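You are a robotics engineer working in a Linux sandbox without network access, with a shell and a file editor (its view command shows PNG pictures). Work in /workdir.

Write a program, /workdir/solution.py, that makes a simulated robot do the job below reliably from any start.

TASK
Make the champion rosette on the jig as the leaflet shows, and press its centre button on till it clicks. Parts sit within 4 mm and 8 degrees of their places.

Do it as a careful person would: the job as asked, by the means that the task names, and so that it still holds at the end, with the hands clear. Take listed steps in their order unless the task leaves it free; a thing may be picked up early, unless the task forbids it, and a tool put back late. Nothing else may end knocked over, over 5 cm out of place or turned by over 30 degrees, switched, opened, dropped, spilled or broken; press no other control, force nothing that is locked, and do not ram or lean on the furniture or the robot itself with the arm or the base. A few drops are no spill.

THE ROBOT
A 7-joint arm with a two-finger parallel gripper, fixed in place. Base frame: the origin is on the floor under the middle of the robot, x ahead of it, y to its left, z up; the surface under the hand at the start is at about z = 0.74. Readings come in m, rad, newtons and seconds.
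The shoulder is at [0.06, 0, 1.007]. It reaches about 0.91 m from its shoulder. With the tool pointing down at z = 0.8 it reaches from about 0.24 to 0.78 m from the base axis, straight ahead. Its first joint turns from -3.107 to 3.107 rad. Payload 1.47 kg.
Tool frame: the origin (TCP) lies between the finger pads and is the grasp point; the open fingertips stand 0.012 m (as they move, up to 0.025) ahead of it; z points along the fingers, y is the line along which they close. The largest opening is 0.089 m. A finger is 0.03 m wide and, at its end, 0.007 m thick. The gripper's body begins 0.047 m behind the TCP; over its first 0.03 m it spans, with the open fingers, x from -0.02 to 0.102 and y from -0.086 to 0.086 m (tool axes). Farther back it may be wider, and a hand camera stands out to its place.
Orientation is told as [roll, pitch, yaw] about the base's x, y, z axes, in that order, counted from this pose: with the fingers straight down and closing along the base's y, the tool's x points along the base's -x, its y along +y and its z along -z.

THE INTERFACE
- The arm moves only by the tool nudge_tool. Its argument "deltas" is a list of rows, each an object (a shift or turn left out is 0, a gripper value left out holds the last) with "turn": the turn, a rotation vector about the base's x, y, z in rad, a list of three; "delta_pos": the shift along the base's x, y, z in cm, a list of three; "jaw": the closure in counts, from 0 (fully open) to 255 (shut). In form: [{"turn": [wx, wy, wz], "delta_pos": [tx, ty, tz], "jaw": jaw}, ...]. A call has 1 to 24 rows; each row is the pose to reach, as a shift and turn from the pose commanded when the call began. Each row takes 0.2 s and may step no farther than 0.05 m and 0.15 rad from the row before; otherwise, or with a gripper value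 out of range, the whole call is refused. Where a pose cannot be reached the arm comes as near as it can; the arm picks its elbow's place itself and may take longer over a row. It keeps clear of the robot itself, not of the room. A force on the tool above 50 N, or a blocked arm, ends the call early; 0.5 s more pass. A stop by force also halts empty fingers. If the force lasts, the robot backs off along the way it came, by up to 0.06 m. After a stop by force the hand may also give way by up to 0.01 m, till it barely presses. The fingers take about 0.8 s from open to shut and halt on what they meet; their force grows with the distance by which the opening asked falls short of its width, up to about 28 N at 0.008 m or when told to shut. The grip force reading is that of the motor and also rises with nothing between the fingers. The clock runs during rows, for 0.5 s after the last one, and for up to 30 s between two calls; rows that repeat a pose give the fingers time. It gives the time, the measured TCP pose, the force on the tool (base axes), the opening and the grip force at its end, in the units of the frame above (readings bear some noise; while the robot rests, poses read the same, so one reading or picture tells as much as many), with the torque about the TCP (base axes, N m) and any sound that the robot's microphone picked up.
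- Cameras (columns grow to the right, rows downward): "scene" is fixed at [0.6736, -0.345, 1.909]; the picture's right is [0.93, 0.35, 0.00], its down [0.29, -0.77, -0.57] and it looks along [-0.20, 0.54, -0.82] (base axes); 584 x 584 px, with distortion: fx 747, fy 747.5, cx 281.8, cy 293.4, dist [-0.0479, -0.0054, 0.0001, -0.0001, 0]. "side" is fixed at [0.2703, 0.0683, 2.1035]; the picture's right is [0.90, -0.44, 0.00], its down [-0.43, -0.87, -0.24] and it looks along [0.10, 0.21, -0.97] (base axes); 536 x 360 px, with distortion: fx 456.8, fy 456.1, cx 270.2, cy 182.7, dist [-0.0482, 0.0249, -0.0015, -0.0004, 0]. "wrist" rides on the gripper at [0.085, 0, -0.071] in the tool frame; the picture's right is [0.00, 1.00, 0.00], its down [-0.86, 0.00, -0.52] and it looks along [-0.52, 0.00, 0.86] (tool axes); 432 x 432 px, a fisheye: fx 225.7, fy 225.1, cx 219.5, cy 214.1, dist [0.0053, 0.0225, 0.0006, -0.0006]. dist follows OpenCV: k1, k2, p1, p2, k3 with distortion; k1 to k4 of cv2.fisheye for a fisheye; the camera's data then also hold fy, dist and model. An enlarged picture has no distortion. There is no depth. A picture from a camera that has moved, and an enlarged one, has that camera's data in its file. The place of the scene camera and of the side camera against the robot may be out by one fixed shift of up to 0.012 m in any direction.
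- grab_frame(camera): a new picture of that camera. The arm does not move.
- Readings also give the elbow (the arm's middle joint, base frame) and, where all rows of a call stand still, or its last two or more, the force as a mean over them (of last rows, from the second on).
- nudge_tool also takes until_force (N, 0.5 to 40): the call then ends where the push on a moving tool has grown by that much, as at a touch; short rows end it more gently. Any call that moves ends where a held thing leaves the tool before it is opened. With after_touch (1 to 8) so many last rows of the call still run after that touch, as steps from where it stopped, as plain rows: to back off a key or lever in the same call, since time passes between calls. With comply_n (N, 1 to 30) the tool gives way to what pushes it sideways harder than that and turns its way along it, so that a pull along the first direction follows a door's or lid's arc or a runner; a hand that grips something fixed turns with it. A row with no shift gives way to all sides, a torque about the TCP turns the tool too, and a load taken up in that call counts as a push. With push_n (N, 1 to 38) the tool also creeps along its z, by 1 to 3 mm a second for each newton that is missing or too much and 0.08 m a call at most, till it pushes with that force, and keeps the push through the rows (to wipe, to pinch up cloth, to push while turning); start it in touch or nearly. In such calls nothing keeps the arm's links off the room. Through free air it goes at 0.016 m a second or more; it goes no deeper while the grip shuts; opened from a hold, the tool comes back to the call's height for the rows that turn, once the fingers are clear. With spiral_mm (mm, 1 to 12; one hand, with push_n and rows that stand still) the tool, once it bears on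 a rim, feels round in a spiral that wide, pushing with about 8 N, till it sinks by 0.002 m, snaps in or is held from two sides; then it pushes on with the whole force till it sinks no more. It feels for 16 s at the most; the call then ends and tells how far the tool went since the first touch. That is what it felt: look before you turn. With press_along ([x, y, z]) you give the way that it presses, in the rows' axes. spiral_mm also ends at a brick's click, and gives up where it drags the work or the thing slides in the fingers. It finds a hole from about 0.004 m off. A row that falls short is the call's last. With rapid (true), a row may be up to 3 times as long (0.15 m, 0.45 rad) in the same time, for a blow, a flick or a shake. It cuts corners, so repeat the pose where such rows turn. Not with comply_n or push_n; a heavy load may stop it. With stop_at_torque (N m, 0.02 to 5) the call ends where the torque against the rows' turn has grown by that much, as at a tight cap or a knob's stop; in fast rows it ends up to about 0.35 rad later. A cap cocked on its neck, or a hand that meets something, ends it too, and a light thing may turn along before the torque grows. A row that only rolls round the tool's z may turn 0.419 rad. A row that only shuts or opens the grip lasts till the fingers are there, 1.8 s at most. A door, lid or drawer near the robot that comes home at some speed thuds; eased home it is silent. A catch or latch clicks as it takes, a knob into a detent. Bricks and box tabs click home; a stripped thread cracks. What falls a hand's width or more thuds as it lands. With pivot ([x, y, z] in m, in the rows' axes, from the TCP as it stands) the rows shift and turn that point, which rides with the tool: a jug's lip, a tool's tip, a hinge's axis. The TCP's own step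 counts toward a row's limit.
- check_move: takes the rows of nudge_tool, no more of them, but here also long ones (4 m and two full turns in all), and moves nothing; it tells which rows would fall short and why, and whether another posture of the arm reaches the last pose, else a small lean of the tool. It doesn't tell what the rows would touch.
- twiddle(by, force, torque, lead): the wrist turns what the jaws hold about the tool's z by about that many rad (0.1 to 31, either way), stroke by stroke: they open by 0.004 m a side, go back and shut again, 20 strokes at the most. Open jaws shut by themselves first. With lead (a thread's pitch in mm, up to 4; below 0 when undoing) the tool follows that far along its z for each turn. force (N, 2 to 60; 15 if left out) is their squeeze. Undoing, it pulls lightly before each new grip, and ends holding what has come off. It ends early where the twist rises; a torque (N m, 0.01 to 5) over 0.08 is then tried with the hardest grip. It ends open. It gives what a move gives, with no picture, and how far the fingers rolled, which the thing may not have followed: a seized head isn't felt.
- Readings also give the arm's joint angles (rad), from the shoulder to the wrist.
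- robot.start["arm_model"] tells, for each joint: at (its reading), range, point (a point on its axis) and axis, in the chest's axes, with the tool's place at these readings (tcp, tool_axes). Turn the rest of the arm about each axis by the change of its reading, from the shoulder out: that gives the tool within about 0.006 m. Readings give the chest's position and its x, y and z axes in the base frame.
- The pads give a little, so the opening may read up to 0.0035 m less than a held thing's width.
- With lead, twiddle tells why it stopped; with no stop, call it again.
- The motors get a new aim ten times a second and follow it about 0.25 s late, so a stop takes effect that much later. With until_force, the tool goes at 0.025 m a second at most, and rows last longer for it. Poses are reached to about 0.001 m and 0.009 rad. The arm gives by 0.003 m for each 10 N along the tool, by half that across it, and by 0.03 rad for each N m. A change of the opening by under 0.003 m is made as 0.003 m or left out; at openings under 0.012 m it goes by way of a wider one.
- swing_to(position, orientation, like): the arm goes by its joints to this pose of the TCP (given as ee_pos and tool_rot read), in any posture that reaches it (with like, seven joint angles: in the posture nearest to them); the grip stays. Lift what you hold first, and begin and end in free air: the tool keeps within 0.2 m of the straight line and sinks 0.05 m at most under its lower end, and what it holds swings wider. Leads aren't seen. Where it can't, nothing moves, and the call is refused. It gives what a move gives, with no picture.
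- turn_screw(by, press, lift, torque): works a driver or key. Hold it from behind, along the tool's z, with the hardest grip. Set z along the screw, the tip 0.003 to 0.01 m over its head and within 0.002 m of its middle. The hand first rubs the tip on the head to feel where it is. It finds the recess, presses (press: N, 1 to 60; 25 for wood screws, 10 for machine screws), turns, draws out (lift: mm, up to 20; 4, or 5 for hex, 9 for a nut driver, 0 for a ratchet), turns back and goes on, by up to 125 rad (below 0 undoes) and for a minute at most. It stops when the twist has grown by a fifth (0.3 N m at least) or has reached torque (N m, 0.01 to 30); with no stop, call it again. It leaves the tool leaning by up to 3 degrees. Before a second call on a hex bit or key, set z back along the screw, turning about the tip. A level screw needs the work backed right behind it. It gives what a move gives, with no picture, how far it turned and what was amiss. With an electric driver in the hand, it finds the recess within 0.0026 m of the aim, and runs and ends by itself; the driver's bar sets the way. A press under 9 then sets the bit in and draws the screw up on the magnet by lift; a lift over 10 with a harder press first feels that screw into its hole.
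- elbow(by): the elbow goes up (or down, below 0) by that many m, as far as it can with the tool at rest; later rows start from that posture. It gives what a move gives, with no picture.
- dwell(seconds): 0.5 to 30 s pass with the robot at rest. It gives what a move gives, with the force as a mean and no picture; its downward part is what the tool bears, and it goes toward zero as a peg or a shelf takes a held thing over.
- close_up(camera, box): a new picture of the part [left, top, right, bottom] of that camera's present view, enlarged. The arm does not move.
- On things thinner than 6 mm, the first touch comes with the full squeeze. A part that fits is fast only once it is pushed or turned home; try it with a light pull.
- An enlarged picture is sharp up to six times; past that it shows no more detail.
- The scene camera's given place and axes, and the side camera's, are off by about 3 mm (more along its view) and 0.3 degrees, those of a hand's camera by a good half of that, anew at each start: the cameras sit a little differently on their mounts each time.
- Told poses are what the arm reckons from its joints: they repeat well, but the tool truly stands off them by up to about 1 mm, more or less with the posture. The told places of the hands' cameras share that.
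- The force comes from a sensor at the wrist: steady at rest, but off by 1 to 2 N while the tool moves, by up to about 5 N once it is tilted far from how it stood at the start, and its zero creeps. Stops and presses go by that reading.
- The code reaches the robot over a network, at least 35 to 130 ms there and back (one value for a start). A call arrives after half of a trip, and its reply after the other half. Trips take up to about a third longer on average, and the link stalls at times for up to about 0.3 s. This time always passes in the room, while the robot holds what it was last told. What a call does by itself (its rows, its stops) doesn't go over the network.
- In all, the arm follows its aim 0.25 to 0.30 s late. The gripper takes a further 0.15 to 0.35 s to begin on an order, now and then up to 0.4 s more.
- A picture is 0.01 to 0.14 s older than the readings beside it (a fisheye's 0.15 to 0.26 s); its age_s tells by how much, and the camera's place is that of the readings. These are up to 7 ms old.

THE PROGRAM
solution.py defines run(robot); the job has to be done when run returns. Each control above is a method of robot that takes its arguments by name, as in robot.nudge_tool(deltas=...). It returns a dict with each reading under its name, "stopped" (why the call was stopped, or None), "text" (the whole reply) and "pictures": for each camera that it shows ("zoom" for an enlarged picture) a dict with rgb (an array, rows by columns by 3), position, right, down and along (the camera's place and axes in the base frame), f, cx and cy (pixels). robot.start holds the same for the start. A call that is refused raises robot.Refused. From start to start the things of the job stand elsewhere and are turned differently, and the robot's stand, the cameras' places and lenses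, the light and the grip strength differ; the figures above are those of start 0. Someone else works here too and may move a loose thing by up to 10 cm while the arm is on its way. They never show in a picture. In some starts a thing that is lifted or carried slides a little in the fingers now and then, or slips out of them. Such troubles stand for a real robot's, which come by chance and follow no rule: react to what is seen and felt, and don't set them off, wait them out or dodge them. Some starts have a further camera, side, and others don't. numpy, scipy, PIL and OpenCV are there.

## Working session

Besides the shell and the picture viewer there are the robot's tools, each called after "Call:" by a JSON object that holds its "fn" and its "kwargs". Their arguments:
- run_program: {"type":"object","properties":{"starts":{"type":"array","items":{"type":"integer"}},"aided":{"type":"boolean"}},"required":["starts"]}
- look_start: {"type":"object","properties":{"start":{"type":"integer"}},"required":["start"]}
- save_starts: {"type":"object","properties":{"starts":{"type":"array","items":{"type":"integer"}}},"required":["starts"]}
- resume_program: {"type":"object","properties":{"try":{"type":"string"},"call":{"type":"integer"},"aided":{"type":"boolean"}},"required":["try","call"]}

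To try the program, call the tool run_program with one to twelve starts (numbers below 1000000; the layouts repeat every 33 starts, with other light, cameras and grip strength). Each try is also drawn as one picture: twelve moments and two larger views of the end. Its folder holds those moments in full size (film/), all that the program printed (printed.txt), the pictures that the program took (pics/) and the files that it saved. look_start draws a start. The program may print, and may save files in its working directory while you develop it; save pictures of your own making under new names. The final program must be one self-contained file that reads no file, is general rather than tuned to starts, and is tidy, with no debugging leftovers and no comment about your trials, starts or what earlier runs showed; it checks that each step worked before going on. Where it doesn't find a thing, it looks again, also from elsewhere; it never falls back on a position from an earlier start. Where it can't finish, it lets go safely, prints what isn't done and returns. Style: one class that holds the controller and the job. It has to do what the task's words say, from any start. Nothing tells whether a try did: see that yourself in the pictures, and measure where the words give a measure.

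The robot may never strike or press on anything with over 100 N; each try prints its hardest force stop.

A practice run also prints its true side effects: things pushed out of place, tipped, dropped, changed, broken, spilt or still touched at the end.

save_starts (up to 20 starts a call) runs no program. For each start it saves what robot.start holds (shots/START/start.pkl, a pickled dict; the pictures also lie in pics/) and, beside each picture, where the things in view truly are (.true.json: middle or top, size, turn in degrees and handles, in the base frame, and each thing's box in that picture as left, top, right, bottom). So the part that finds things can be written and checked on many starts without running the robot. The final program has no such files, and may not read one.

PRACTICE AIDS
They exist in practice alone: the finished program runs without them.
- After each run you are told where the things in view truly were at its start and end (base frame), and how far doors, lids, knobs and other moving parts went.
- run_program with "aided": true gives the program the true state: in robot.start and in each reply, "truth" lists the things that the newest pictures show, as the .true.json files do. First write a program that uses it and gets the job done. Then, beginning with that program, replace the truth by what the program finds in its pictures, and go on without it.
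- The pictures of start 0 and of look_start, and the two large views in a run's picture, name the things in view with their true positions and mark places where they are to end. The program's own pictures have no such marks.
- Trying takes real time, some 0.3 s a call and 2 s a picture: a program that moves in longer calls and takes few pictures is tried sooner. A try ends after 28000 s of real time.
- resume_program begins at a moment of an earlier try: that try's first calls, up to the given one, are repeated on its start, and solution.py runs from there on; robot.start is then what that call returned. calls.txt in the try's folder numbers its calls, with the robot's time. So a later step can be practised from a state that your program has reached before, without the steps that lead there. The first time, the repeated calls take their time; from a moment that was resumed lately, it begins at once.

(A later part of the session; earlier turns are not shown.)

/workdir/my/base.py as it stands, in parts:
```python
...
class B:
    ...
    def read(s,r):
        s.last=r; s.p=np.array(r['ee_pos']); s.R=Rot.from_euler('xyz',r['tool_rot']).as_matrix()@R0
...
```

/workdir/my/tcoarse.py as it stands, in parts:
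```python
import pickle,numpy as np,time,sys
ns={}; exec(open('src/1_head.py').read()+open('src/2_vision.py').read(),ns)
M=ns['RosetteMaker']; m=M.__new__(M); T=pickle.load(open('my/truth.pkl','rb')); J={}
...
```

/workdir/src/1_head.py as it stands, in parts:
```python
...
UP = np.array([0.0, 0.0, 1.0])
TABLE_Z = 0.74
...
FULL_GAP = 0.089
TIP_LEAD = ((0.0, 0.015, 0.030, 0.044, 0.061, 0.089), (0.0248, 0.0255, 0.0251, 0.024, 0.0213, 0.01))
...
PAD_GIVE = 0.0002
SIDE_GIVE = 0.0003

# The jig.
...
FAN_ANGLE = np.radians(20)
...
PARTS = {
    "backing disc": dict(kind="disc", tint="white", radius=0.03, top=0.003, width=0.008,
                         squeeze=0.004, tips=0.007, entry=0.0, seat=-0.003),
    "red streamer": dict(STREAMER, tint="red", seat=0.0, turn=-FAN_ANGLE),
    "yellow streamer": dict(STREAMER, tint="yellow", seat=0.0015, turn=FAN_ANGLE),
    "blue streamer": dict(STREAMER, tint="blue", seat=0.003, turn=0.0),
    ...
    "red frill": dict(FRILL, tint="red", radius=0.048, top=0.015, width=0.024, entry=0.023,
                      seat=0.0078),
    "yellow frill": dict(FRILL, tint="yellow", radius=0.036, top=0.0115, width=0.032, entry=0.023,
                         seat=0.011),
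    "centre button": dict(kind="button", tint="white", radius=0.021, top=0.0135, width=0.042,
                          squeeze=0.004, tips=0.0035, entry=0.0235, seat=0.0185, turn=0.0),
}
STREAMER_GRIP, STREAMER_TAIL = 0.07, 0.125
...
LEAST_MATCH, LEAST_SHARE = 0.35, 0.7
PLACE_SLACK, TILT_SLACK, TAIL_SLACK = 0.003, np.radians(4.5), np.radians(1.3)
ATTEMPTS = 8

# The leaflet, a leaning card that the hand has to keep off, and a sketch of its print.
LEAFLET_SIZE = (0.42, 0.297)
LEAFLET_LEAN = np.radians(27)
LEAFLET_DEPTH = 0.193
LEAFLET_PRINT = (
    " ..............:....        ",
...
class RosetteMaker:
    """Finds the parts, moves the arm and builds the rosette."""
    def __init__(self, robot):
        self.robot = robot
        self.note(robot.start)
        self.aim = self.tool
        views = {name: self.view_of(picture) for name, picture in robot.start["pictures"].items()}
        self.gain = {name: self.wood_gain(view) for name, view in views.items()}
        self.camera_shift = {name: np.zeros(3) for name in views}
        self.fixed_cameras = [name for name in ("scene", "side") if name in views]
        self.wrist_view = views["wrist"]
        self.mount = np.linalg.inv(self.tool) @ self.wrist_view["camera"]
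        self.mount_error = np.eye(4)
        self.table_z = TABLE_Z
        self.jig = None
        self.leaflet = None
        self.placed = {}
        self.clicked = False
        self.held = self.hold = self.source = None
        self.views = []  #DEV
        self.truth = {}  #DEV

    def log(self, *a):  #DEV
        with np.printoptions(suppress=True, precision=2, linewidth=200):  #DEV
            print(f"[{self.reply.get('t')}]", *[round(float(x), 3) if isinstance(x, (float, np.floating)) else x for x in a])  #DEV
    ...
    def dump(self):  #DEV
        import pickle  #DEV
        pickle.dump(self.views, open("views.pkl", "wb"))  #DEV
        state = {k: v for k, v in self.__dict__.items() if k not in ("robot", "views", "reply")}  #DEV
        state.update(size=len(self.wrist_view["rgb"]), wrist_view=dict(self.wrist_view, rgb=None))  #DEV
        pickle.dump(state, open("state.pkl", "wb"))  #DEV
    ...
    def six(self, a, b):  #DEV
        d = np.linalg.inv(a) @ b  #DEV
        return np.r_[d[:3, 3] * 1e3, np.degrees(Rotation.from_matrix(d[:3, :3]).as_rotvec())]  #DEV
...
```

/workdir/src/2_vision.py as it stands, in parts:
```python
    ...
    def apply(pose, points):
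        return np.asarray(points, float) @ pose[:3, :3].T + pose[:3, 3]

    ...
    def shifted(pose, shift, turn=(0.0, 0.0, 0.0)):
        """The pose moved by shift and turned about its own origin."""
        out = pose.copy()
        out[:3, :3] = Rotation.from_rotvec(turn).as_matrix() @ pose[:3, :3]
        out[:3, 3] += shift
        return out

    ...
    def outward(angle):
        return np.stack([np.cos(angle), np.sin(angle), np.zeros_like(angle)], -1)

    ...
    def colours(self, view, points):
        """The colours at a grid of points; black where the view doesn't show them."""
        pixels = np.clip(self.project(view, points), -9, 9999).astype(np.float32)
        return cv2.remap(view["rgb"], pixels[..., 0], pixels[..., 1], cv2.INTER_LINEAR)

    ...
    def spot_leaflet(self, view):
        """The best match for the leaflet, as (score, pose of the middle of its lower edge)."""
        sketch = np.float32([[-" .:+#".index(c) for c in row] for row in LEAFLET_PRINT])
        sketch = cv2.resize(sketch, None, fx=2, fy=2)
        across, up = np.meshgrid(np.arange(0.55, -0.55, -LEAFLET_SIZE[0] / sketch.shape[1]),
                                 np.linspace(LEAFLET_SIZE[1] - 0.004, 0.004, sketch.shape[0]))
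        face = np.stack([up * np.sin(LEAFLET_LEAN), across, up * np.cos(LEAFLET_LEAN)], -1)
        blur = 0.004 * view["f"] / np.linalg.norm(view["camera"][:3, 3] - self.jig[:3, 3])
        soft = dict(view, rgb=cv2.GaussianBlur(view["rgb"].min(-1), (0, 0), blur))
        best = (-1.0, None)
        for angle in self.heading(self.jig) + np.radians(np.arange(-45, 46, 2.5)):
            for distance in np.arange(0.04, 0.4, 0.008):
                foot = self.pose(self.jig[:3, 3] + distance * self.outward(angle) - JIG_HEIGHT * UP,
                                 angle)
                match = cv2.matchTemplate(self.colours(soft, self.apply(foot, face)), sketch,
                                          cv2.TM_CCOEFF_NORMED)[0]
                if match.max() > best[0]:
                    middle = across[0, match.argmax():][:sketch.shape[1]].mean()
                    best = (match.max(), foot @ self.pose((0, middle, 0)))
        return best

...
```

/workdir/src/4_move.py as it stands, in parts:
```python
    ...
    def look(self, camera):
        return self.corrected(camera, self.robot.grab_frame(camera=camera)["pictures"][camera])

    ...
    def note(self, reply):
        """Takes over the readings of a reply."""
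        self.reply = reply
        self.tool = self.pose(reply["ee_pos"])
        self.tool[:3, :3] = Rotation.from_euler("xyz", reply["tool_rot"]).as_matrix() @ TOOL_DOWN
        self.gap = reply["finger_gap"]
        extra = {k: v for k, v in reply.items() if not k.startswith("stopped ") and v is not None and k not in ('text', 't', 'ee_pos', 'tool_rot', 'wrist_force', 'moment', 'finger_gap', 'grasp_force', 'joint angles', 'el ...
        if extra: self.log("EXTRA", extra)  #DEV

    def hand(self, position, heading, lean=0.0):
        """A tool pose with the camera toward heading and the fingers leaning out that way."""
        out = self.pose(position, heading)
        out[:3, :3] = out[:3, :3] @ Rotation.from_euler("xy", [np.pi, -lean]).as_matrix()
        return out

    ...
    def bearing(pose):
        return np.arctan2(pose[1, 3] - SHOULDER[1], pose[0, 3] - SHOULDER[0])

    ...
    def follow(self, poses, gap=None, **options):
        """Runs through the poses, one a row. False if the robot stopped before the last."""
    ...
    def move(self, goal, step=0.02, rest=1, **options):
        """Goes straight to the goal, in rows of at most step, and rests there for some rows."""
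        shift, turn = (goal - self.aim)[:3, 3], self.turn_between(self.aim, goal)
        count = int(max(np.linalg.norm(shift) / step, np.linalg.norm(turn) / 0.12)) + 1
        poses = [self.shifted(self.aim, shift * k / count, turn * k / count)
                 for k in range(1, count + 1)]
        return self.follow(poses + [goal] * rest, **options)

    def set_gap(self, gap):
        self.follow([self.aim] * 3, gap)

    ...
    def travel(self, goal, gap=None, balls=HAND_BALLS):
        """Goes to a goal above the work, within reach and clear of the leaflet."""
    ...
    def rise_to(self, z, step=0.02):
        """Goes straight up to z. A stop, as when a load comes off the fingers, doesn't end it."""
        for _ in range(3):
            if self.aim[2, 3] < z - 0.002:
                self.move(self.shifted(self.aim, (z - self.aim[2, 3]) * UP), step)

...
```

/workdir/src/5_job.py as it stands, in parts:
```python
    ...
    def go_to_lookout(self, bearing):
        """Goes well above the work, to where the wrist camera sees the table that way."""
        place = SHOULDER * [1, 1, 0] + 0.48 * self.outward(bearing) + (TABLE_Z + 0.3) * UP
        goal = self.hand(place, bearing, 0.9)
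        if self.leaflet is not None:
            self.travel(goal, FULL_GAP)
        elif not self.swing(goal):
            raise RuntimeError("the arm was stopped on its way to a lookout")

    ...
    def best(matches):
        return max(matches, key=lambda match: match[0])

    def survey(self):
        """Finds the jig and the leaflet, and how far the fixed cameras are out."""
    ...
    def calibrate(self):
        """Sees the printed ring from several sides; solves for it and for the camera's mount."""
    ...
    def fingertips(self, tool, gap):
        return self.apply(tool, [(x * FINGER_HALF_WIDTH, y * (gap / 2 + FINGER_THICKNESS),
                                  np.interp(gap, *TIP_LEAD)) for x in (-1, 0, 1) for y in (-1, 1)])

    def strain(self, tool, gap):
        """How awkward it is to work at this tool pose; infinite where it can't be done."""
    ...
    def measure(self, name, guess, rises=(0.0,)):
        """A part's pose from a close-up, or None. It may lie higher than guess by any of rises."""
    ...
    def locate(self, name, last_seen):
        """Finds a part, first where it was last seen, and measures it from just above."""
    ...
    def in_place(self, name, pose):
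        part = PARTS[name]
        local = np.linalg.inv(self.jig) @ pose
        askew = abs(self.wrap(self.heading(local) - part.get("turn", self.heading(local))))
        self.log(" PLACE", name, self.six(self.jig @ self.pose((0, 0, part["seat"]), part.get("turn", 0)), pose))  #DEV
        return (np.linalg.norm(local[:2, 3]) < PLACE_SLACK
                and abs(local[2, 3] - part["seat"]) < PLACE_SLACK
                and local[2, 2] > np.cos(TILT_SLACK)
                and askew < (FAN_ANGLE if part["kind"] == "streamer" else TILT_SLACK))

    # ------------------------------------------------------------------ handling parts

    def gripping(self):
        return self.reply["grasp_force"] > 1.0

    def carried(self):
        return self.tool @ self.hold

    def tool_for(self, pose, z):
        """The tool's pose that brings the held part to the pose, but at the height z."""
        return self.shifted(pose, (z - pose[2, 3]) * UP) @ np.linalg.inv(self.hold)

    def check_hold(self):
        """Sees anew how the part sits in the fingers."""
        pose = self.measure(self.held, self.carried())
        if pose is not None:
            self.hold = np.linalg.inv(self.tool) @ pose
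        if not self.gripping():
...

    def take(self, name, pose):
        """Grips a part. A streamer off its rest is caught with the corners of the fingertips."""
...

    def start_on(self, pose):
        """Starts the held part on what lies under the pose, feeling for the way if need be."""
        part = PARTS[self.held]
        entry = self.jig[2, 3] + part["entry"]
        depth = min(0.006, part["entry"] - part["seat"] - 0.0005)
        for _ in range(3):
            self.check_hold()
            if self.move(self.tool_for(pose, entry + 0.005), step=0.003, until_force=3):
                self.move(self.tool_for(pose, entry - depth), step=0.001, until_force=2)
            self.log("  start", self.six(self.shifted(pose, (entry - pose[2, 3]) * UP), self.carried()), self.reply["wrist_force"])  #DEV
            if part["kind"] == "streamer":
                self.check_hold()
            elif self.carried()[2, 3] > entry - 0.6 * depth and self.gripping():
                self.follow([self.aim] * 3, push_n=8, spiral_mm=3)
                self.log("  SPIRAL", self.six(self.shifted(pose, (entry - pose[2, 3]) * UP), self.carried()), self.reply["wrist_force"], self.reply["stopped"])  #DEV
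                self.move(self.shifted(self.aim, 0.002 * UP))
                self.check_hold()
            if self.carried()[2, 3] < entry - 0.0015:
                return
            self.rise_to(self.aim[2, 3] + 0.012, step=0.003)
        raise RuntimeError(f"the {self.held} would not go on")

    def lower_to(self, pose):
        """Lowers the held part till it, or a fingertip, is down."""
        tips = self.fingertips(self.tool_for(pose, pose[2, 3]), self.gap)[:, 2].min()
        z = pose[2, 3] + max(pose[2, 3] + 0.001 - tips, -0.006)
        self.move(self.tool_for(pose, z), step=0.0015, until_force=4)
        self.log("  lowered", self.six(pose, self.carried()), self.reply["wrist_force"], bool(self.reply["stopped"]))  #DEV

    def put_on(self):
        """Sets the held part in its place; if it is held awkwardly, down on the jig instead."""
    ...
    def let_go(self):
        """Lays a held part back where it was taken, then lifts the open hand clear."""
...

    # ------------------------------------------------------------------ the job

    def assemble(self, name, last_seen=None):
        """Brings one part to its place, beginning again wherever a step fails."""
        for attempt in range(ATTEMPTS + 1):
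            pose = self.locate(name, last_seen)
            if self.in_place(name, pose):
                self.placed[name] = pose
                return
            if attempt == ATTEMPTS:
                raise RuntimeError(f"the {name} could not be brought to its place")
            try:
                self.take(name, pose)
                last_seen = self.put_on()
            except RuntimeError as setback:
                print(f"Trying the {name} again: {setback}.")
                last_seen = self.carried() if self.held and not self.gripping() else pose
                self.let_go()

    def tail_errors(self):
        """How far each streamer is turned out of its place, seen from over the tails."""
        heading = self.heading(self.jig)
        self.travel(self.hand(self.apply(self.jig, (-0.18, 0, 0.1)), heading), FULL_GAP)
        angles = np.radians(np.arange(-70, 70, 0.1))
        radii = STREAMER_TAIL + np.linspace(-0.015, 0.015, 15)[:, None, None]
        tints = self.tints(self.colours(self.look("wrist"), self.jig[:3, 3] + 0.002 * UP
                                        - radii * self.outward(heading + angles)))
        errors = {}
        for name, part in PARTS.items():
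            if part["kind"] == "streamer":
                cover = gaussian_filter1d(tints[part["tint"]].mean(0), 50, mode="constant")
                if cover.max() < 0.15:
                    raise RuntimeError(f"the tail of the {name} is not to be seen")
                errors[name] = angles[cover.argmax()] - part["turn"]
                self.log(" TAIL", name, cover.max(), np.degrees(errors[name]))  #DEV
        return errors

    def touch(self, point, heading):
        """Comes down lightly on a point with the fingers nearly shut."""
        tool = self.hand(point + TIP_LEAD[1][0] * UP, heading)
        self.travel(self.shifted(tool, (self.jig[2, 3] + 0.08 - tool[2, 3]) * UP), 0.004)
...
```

View /workdir/runs/010_start1/film.png

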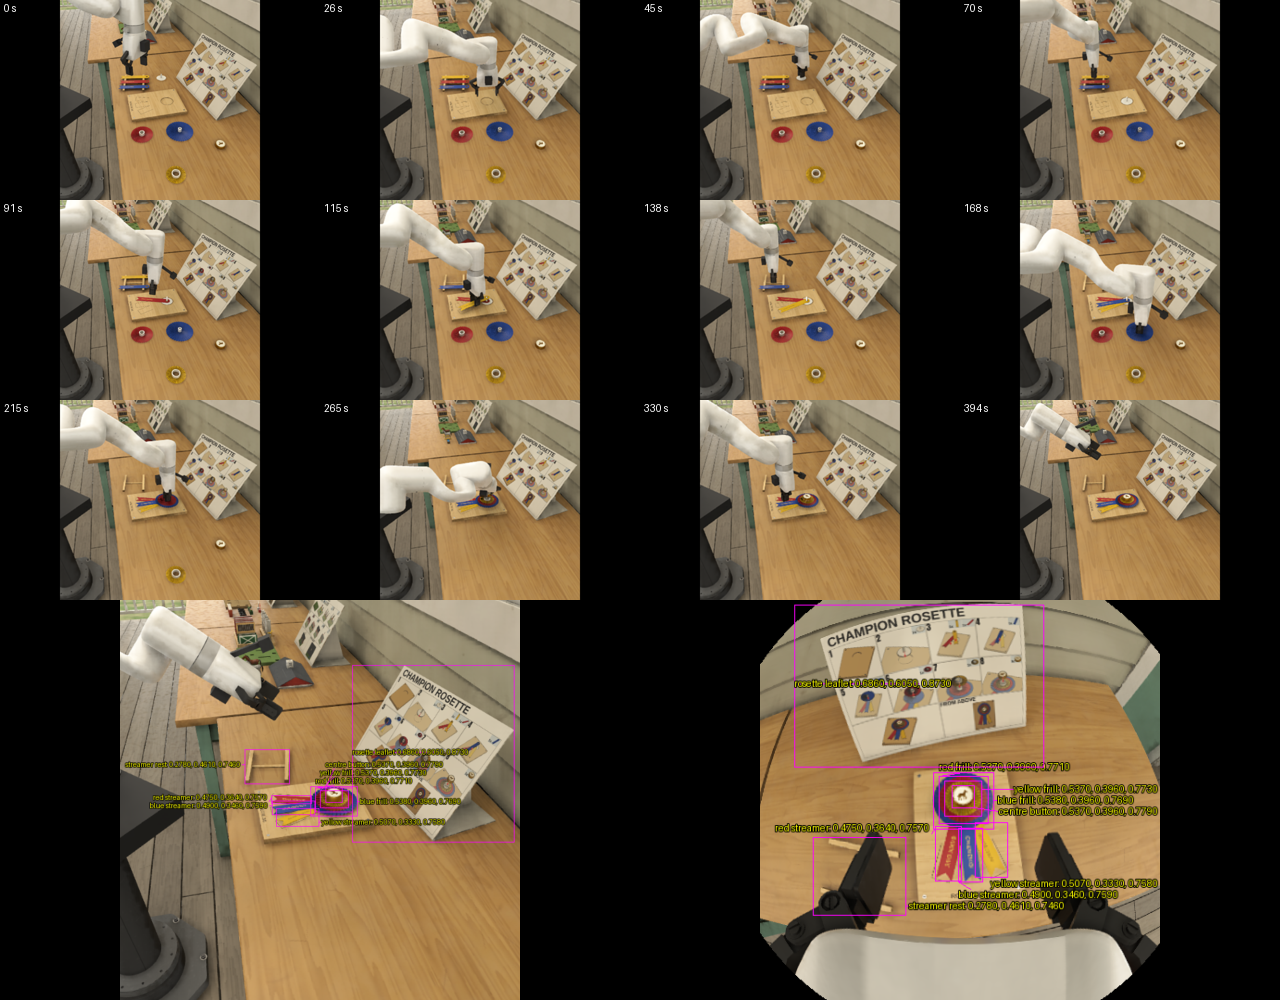

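```bash
cd /workdir && for s in 3 29 1 19; do my/p.sh 010_start$s 150 | grep -B1 -E "PLACE.* \[ ?-?[0-9]\.[0-9]* +-?[0-9]\." | grep measure; done; python3 - <<'E'
s=open('src/5_job.py').read()
s=s.replace("(TABLE_Z + 0.3) * UP\n        goal = self.hand(place, bearing, 0.9)","(TABLE_Z + 0.3) * UP\n        goal = self.hand(place, bearing, 0.65)")
old=s[s.index("    def start_on(self, pose):"):s.index("    def lower_to(self, pose):")]
new='''    def tap(self, pose, depth):
        """Lets the held part down lightly from just over the pose. True if it sank by depth."""
        self.move(self.tool_for(pose, pose[2, 3] + 0.003), step=0.003, until_force=3)
        # The arm lands on whole millimetres; a slight tilt of the hand makes up the rest.
        off = np.clip((pose - self.carried())[:3, 3], -0.0007, 0.0007)
        tilt = np.cross(UP, off) / min((self.carried() - self.tool)[2, 3], -0.025)
        self.move(self.shifted(self.tool_for(pose, pose[2, 3] + 0.002), 0, tilt), rest=0)
        self.move(self.shifted(self.aim, -(0.002 + depth) * UP), step=0.001, until_force=2)
        self.log("  tap", self.held, self.six(self.pose(pose[:3, 3], self.heading(self.tool)), self.carried())[:3], self.reply["wrist_force"])  #DEV
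        return self.carried()[2, 3] < pose[2, 3] - 0.6 * depth

    def start_on(self, pose):
        """Starts the held part on what lies under the pose, feeling round for the way."""
        part = PARTS[self.held]
        entry = self.jig[2, 3] + part["entry"]
        depth = min(0.005, part["entry"] - part["seat"] - 0.0005)
        pose = self.shifted(pose, (entry - pose[2, 3]) * UP)
        self.check_hold()
        self.move(self.tool_for(pose, entry + 0.004), step=0.003, until_force=3)
        for offset in FEEL_ROUND_MM:
            self.check_hold()
            aside = self.apply(self.pose((0, 0, 0), self.heading(self.aim)), (*offset, 0)) / 1000
            if self.tap(self.shifted(pose, aside), depth):
                # A part that met a rim may have given way in the fingers instead.
                self.check_hold()
                if self.carried()[2, 3] < entry - 0.0015:
                    self.log("  STARTED", self.held, offset)  #DEV
                    return
            self.move(self.shifted(self.aim, (entry + 0.003 - self.carried()[2, 3]) * UP), rest=0)
        raise RuntimeError(f"the {self.held} would not go on")

'''
s=s.replace(old,new)
old=s[s.index("        return (np.linalg.norm(local[:2, 3]) < PLACE_SLACK"):s.index("    # ------------------------------------------------------------------ handling parts")]
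new='''        if max(np.linalg.norm(local[:2, 3]), abs(local[2, 3] - part["seat"])) > PLACE_SLACK:
            return False
        if part["kind"] == "streamer":
            return askew < FAN_ANGLE
        return askew < TILT_SLACK and local[2, 2] > np.cos(TILT_SLACK)

'''
s=s.replace(old,new)
s=s[:s.index("    # ------------------------------------------------------------------ the job")]+'''    # ------------------------------------------------------------------ the job

    def assemble(self, name):
        """Brings one part to its place, beginning again wherever a step fails.

        Returns how often the part was handled.
        """
        pose = self.locate(name, None)
        for attempt in range(1, ATTEMPTS + 1):
            try:
                self.take(name, pose)
                last_seen = self.put_on()
            except RuntimeError as setback:
                print(f"Trying the {name} again: {setback}.")
                last_seen = self.carried() if self.held and not self.gripping() else pose
                self.let_go()
            pose = self.locate(name, last_seen)
            if self.in_place(name, pose) or self.clicked:
                self.placed[name] = pose
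                return attempt
        raise RuntimeError(f"the {name} could not be brought to its place")

    def tail_errors(self):
        """How far each streamer is turned out of its place, seen from over the tails."""
        heading = self.heading(self.jig)
        self.travel(self.hand(self.apply(self.jig, (-0.18, 0, 0.1)), heading), FULL_GAP)
        angles = np.radians(np.arange(-70, 70, 0.1))
        radii = STREAMER_TAIL + np.linspace(-0.015, 0.015, 15)[:, None, None]
        band = self.jig[:3, 3] + 0.002 * UP - radii * self.outward(heading + angles)
        tints = self.tints(self.colours(self.look("wrist"), band))
        errors = {}
        for name, part in PARTS.items():
            if part["kind"] == "streamer":
                cover = gaussian_filter1d(tints[part["tint"]].mean(0), 50, mode="constant")
                if cover.max() < 0.15:
                    raise RuntimeError(f"the tail of the {name} is not to be seen")
                errors[name] = angles[cover.argmax()] - part["turn"]
                self.log(" TAIL", name, cover.max(), np.degrees(errors[name]))  #DEV
        return errors

    def touch(self, point, heading):
        """Comes down lightly on a point with the fingers nearly shut."""
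        tool = self.hand(point + TIP_LEAD[1][0] * UP, heading)
        self.travel(self.shifted(tool, (self.jig[2, 3] + 0.08 - tool[2, 3]) * UP), 0.004)
        if (self.move(self.shifted(tool, 0.006 * UP), step=0.005, until_force=3)
                and self.move(self.shifted(tool, -0.008 * UP), step=0.001, until_force=3)):
            raise RuntimeError("the fingertips felt nothing where they came down")

    def align_streamers(self):
        """Slides each tail that is off its outline back onto it, under the fingertips."""
        for _ in range(ATTEMPTS):
            name, error = max(self.tail_errors().items(), key=lambda item: abs(item[1]))
            if abs(error) < TAIL_SLACK:
                return
            streamer = self.jig @ self.pose((0, 0, 0), PARTS[name]["turn"] + error)
            self.touch(self.apply(streamer, (-STREAMER_TAIL, 0, 0.002)), self.heading(streamer))
            tool = np.linalg.inv(streamer) @ self.shifted(self.aim, -0.0015 * UP)
            turns = np.linspace(0, -0.8 * error, int(abs(error) / 0.015) + 3)
            self.follow([streamer @ self.pose((0, 0, 0), turn) @ tool for turn in (0, *turns)])
            self.rise_to(self.jig[2, 3] + 0.08)

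    def press_button(self):
        """Presses on the button, harder and harder, till it clicks."""
        button = self.placed["centre button"]
        face = self.apply(button, PARTS["centre button"]["top"] * UP)
        heading = min(self.bearing(button) + np.radians(np.arange(-120, 121, 30)),
                      key=lambda h: self.strain(self.hand(face + TIP_LEAD[1][0] * UP, h), 0.0))
        self.touch(face, heading)
        z = self.tool[2, 3]  #DEV
        for force in PRESS_FORCES:
            # The arm strays sideways under load; giving way to that keeps the push straight.
            give = ARM_GIVE * (self.reply["wrist_force"] - force * UP)
            if force <= PUSH_LIMIT:
                self.follow([self.shifted(self.aim, give * [1, 1, 0])] * 5, push_n=force)
            else:
                self.follow([self.shifted(self.aim, np.clip(give, -0.002, 0.002))] * 3)
            self.log("  press", force, (self.tool[2, 3] - z) * 1e3, self.reply["wrist_force"], self.reply["stopped"])  #DEV
            if self.clicked or self.reply["stopped"]:
                break
        self.rise_to(self.jig[2, 3] + 0.1, step=0.01)
        self.set_gap(0.06)

    def faults(self):
        """Looks the finished rosette over and says what is amiss."""
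        found = [] if self.clicked else ["the centre button has not clicked"]
        button = self.measure("centre button", self.placed["centre button"])
        if button is None or not self.in_place("centre button", button):
            found.append("the centre button is not seen to sit true")
        return found + [f"the {name} is {np.degrees(abs(error)):.0f} degrees off its outline"
                        for name, error in self.tail_errors().items()
                        if abs(error) > 1.5 * TAIL_SLACK]

    def build(self):
        """Goes through the leaflet's steps and returns what is amiss at the end."""
        self.survey()
        self.calibrate()
        for name, part in PARTS.items():
            handled = self.assemble(name)
            if name == "blue streamer" or (part["kind"] == "frill" and handled > 1):
                self.align_streamers()
        for _ in range(3):
            if not self.clicked:
                self.press_button()
        return self.faults()

    def make(self):
        """Does the job, leaves the hand clear of it and reports."""
        try:
            faults = self.build()
        except (RuntimeError, self.robot.Refused) as problem:
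            __import__("traceback").print_exc()  #DEV
            faults = [str(problem)] + [f"the {name} is not on" for name in PARTS
                                       if name not in self.placed]
            faults += [] if self.clicked else ["the centre button is not pressed home"]
        try:
            if self.leaflet is not None:
                self.let_go()
                self.go_to_lookout(self.bearing(self.jig))
        except (RuntimeError, self.robot.Refused) as problem:
            faults.append(f"the hand could not withdraw ({problem})")
        print("Not done: " + "; ".join(faults) + "." if faults else "The rosette is finished.")


def run(robot):
    maker = RosetteMaker(robot)  #DEV
    try: return maker.make()  #DEV
    finally: maker.dump()  #DEV
    RosetteMaker(robot).make()
'''
open('src/5_job.py','w').write(s)

s=open('src/1_head.py').read()
s=s.replace("SIDE_GIVE = 0.0003\n","ARM_GIVE = 0.00033\nPUSH_LIMIT = 38\n")
s=s.replace("seat=0.0185, turn","seat=0.0175, turn").replace("np.radians(1.3)","np.radians(2)").replace("seat=0.0078","seat=0.0075").replace("seat=0.011)","seat=0.0107)")
s=s.replace("ATTEMPTS = 8\n","""ATTEMPTS = 8
# Where a part is tried, one after another, till it goes on: mm along and across the hand.
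FEEL_ROUND_MM = ((0, 0), (0.7, 0), (-0.7, 0), (0.35, 0.6), (-0.35, -0.6), (0.35, -0.6), (-0.35, 0.6),
                 (1.4, 0), (-1.4, 0), (1.05, 0.6), (-1.05, -0.6), (1.05, -0.6), (-1.05, 0.6),
                 (0, 1.2), (0, -1.2), (2.1, 0), (-2.1, 0))
PRESS_FORCES = (8, 16, 22, 28, 33, 38, 38, 42, 45)
""")
open('src/1_head.py','w').write(s)

s=open('src/4_move.py').read()
s=s.replace('''        self.gap = reply["finger_gap"]
''','''        self.gap = reply["finger_gap"]
        if "yellow frill" in self.placed:
            self.clicked |= any(sound in str(reply.get("heard")) for sound in ("snap", "click"))
''')
open('src/4_move.py','w').write(s)
s=open('src/1_head.py').read()
s=s.replace("        self.placed = {}\n        self.clicked = False\n        self.held = self.hold = self.source = None\n","")
s=s.replace("        self.note(robot.start)\n","        self.placed = {}\n        self.clicked = False\n        self.held = self.hold = self.source = None\n        self.note(robot.start)\n")
open('src/1_head.py','w').write(s)
s=open('src/2_vision.py').read()
old=s[s.index("                match = cv2.matchTemplate(self.colours(soft"):s.index("                if match.max() > best[0]:")]
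s=s.replace(old,'''                seen = self.colours(soft, self.apply(foot, face))
                shown = seen > 8
                if shown.mean() < 0.2:
                    continue
                seen[~shown] = seen[shown].mean()
                match = cv2.matchTemplate(seen, sketch, cv2.TM_CCOEFF_NORMED)[0]
''')
open('src/2_vision.py','w').write(s)
E
./build.sh dev
```

```text
[65.6] measure backing disc 0.0 0.946 [-0.24 0.19 0.04 0. 0. -0. ] 0.897 [ 0.28 1.96 1.57 -2.69 -1.01 0. ] [0.396, 0.396, 0.768], -163.0, 0, [0.753, 0
[95.2] measure red streamer 0.0 1.0 [ 0.33 -0.62 -0.08 0. -0. -0.09] 1.0 [-0.1 -0.01 -1.48 2.5 0.33 -0. ] [0.333, 0.367, 0.757], -65.0, 0, [0.756, 0.7
[124.9] measure yellow streamer 0.0 1.0 [ 0.17 -0.52 -0.05 0. -0.01 -0.05] 1.0 [-0.08 0.02 0.01 2.98 -0.43 0.04] [0.367, 0.334, 0.758], -25.0, 1, [0.7
[153.1] measure blue streamer 0.0 0.881 [ 0.23 -0.41 -0.02 -0. -0.01 -0.28] 1.0 [-0. 0.05 1.53 1.88 -2.16 0.13] [0.347, 0.347, 0.759], -45.0, 2, [0.75
[180.4] measure blue frill 0.0 0.948 [ 0.96 -0.5 0.02 0. -0. 0. ] 0.948 [ 0.34 0.25 0.42 0.41 -0.49 0. ] [0.396, 0.396, 0.77], 106.0, 0, [0.76, 0.779]
[207.0] measure red frill 0.0 1.0 [ 0.35 0.93 -0. 0. 0. 0. ] 1.0 [-0.07 -0. -0.08 0.12 0.11 0. ] [0.396, 0.397, 0.771], -171.0, 0, [0.764, 0.779]}
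[234.1] measure yellow frill 0.0 1.0 [ 0.73 0.2 -0. 0. 0. -0. ] 1.0 [-0.03 0. -0.03 -0.01 0.36 -0. ] [0.396, 0.396, 0.773], -178.0, 0, [0.767, 0.779]}
[261.0] measure centre button 0.0 1.0 [ 0.08 -0.34 -0.13 -0.01 -0.01 -0. ] 1.0 [-0.6 0.3 -1.11 -0.08 -0.21 0. ] [0.396, 0.396, 0.781], -46.0, 0, [0.77
[280.8] measure centre button 0.0 1.0 [ 0.23 0.25 -0.18 0. -0.01 -0. ] 1.0 [-0.99 -0.07 -1.79 0.01 -0.23 -0. ] [0.395, 0.396, 0.779], -46.0, 0, [0.773
[61.9] measure backing disc 0.0 1.0 [-0.13 0.37 0.07 0. -0. 0. ] 1.0 [-0.04 0.25 0.45 0.18 -0.17 0. ] [0.396, 0.396, 0.768], -175.0, 0, [0.753, 0.783]
[89.7] measure red streamer 0.0 1.0 [-0.39 0.16 -0.05 -0. 0.01 0.12] 1.0 [-0.05 -0. -1.43 -0.02 0.63 -0. ] [0.333, 0.367, 0.757], -65.0, 0, [0.756, 0.
[118.9] measure yellow streamer 0.0 1.0 [-0.44 0.37 -0.03 0. -0. 0.01] 1.0 [-0.03 0.01 -0.36 1.9 0.05 0.01] [0.366, 0.333, 0.758], -25.0, 1, [0.756, 0
[146.9] measure blue streamer 0.0 0.988 [-0.48 -0.05 -0.02 -0. -0.01 0.29] 0.988 [-0.05 -0.03 1.04 -0.87 -1.4 -0.05] [0.346, 0.347, 0.759], -45.0, 2, 
[172.5] measure blue frill 0.0 0.948 [-0.48 -0.54 0.01 -0. 0. 0. ] 0.948 [ 0.04 0.01 0.51 -0.71 1.18 -0. ] [0.396, 0.395, 0.77], 113.0, 0, [0.76, 0.77
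[198.7] measure red frill 0.0 1.0 [-1.59 0.43 0.03 0. 0. 0. ] 1.0 [0.37 0.17 0.71 0.09 0.83 0. ] [0.395, 0.395, 0.771], 58.0, 0, [0.764, 0.779]}
[231.8] measure yellow frill 0.0 1.0 [-0.06 0.86 -0.01 -0. 0. 0. ] 1.0 [-0.08 -0.01 -0.1 -0.1 0.81 -0. ] [0.396, 0.396, 0.773], 166.0, 0, [0.767, 0.77
[257.3] measure centre button 0.0 1.0 [-0.48 0.21 -0.09 0. -0. 0. ] 1.0 [-0.55 -0.49 -1.07 -0.14 0.22 0. ] [0.396, 0.395, 0.781], -45.0, 0, [0.774, 0.
[300.7] measure centre button 0.0 1.0 [ 0.57 -0.24 -0.15 0. -0.01 -0. ] 1.0 [-1.05 -0.09 -1.72 -0.02 0.22 -0. ] [0.396, 0.396, 0.779], -45.0, 0, [0.77
[63.1] measure backing disc 0.0 0.974 [ 0.05 -0.08 0.12 0. 0. 0. ] 0.974 [ 0.22 0.4 0.82 0.33 -0.03 -0. ] [0.537, 0.396, 0.768], 2.0, 0, [0.753, 0.783
[90.8] measure red streamer 0.0 1.0 [-0.27 0.2 -0.03 -0. 0. -0.35] 1.0 [-0.06 -0. -0.86 -0.99 0.31 -0. ] [0.474, 0.367, 0.757], -65.0, 0, [0.756, 0.75
[120.3] measure yellow streamer 0.0 1.0 [-0.22 1.05 -0.02 0. -0.01 0.37] 1.0 [-0.02 -0.01 1.37 7.97 -0.39 0.04] [0.508, 0.333, 0.758], -25.0, 1, [0.75
[130.6] measure yellow streamer 0.0 1.0 [ 0.18 0.12 -0.12 0. -0.02 -2.45] 1.0 [-0.13 -0.03 -0.6 -8.96 -0.98 -0.02] [0.505, 0.335, 0.758], -27.0, 1, [0
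[159.0] measure blue streamer 0.0 1.0 [ 0.4 0.2 0. 0. -0.01 0.18] 1.0 [-0.02 -0. 1.77 -1.06 -1.86 -0.03] [0.489, 0.348, 0.759], -45.0, 3, [0.756, 0.76
[185.7] measure blue frill 0.0 0.938 [ 0.7 0.9 0.01 0. -0. 0. ] 0.938 [ 0.28 0.16 0.13 0.56 -0.91 0. ] [0.537, 0.397, 0.77], -33.0, 0, [0.76, 0.779]}
[220.5] measure red frill 0.0 1.0 [ 0.54 -0.78 -0. -0. 0. -0. ] 1.0 [-0.06 -0.03 0.03 -0.3 0.71 -0. ] [0.538, 0.396, 0.771], -94.0, 0, [0.764, 0.779]}
[248.3] measure yellow frill 0.0 1.0 [ 0.73 -0.34 -0.01 0. 0. -0. ] 1.0 [-0.06 0.01 -0.08 0.13 1.09 -0. ] [0.538, 0.396, 0.773], -8.0, 0, [0.767, 0.77
[274.2] measure centre button 0.0 1.0 [-0.19 0.21 -0.08 0. -0. -0. ] 1.0 [-0.07 -0.06 -1.47 0.18 0.13 -0. ] [0.537, 0.396, 0.781], -45.0, 0, [0.774, 0
[389.5] measure centre button 0.0 1.0 [ 0.3 -0.83 -0.15 0. -0.01 0. ] 1.0 [-0.92 0.11 -1.6 0.14 -0.13 0. ] [0.537, 0.396, 0.779], -43.0, 0, [0.773, 0.
[65.8] measure backing disc 0.0 1.0 [-0.49 -0.45 0.05 0. 0. 0. ] 1.0 [ 0.07 -0.02 0.44 -0.84 0.32 0. ] [0.71, -0.05, 0.768], 136.0, 0, [0.753, 0.783]}
[94.5] measure red streamer 0.0 1.0 [-0.12 0.53 -0.06 -0. 0. 0.01] 1.0 [-0.08 0.02 -1.34 0.21 0.39 0. ] [0.645, -0.026, 0.757], -110.0, 0, [0.756, 0.7
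[124.2] measure yellow streamer 0.0 1.0 [ 1.07 -0.48 -0.02 0. -0. -0.16] 1.0 [-0.03 0.01 -0.24 2.48 0.02 0.01] [0.646, -0.074, 0.758], -70.0, 1, [0.75
[152.7] measure blue streamer 0.0 1.0 [ 1.1 -0.34 -0.03 -0. -0.01 -0.12] 1.0 [-0.04 -0.01 0.99 -0.56 -1.61 -0.02] [0.642, -0.05, 0.759], -90.0, 2, [0.
[179.2] measure blue frill 0.0 0.948 [ 1.81 -0.05 0. 0. 0. 0. ] 0.948 [-0.05 0.02 0.19 0.34 0.8 -0. ] [0.711, -0.05, 0.77], -122.0, 0, [0.76, 0.779]}
[224.0] measure red frill 0.0 0.642 [ 1.33 -1.92 0.02 0. 0. -0. ] 1.0 [-0.2 -0.13 12.59 8.11 12.96 0. ] [0.714, -0.05, 0.784], 71.0, 16, [0.76, 0.808]
[257.2] measure red frill 0.0 1.0 [ 1.87 -0.1 -0.02 0. 0. 0. ] 1.0 [-0.19 0.21 -0.41 0.34 0.17 0. ] [0.712, -0.048, 0.771], 71.0, 0, [0.764, 0.779]}
[283.1] measure yellow frill 0.0 1.0 [ 0.62 -0.19 -0.02 0. 0. 0. ] 1.0 [-0.16 0.15 -0.29 0.91 0.6 -0. ] [0.711, -0.05, 0.773], 78.0, 0, [0.767, 0.779]
[307.1] measure centre button 0.0 1.0 [ 1.46 0.18 -0.12 -0. -0.01 0. ] 1.0 [-0.67 0.43 -1.23 0.05 0.05 -0. ] [0.711, -0.049, 0.781], -90.0, 0, [0.774,
[336.6] measure centre button 0.0 1.0 [-1.09 -0.69 -0.16 -0. -0.01 0. ] 1.0 [-1.09 0.12 -1.75 0.06 0.05 -0. ] [0.709, -0.05, 0.779], -89.0, 0, [0.773,
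1196 solution.py
```

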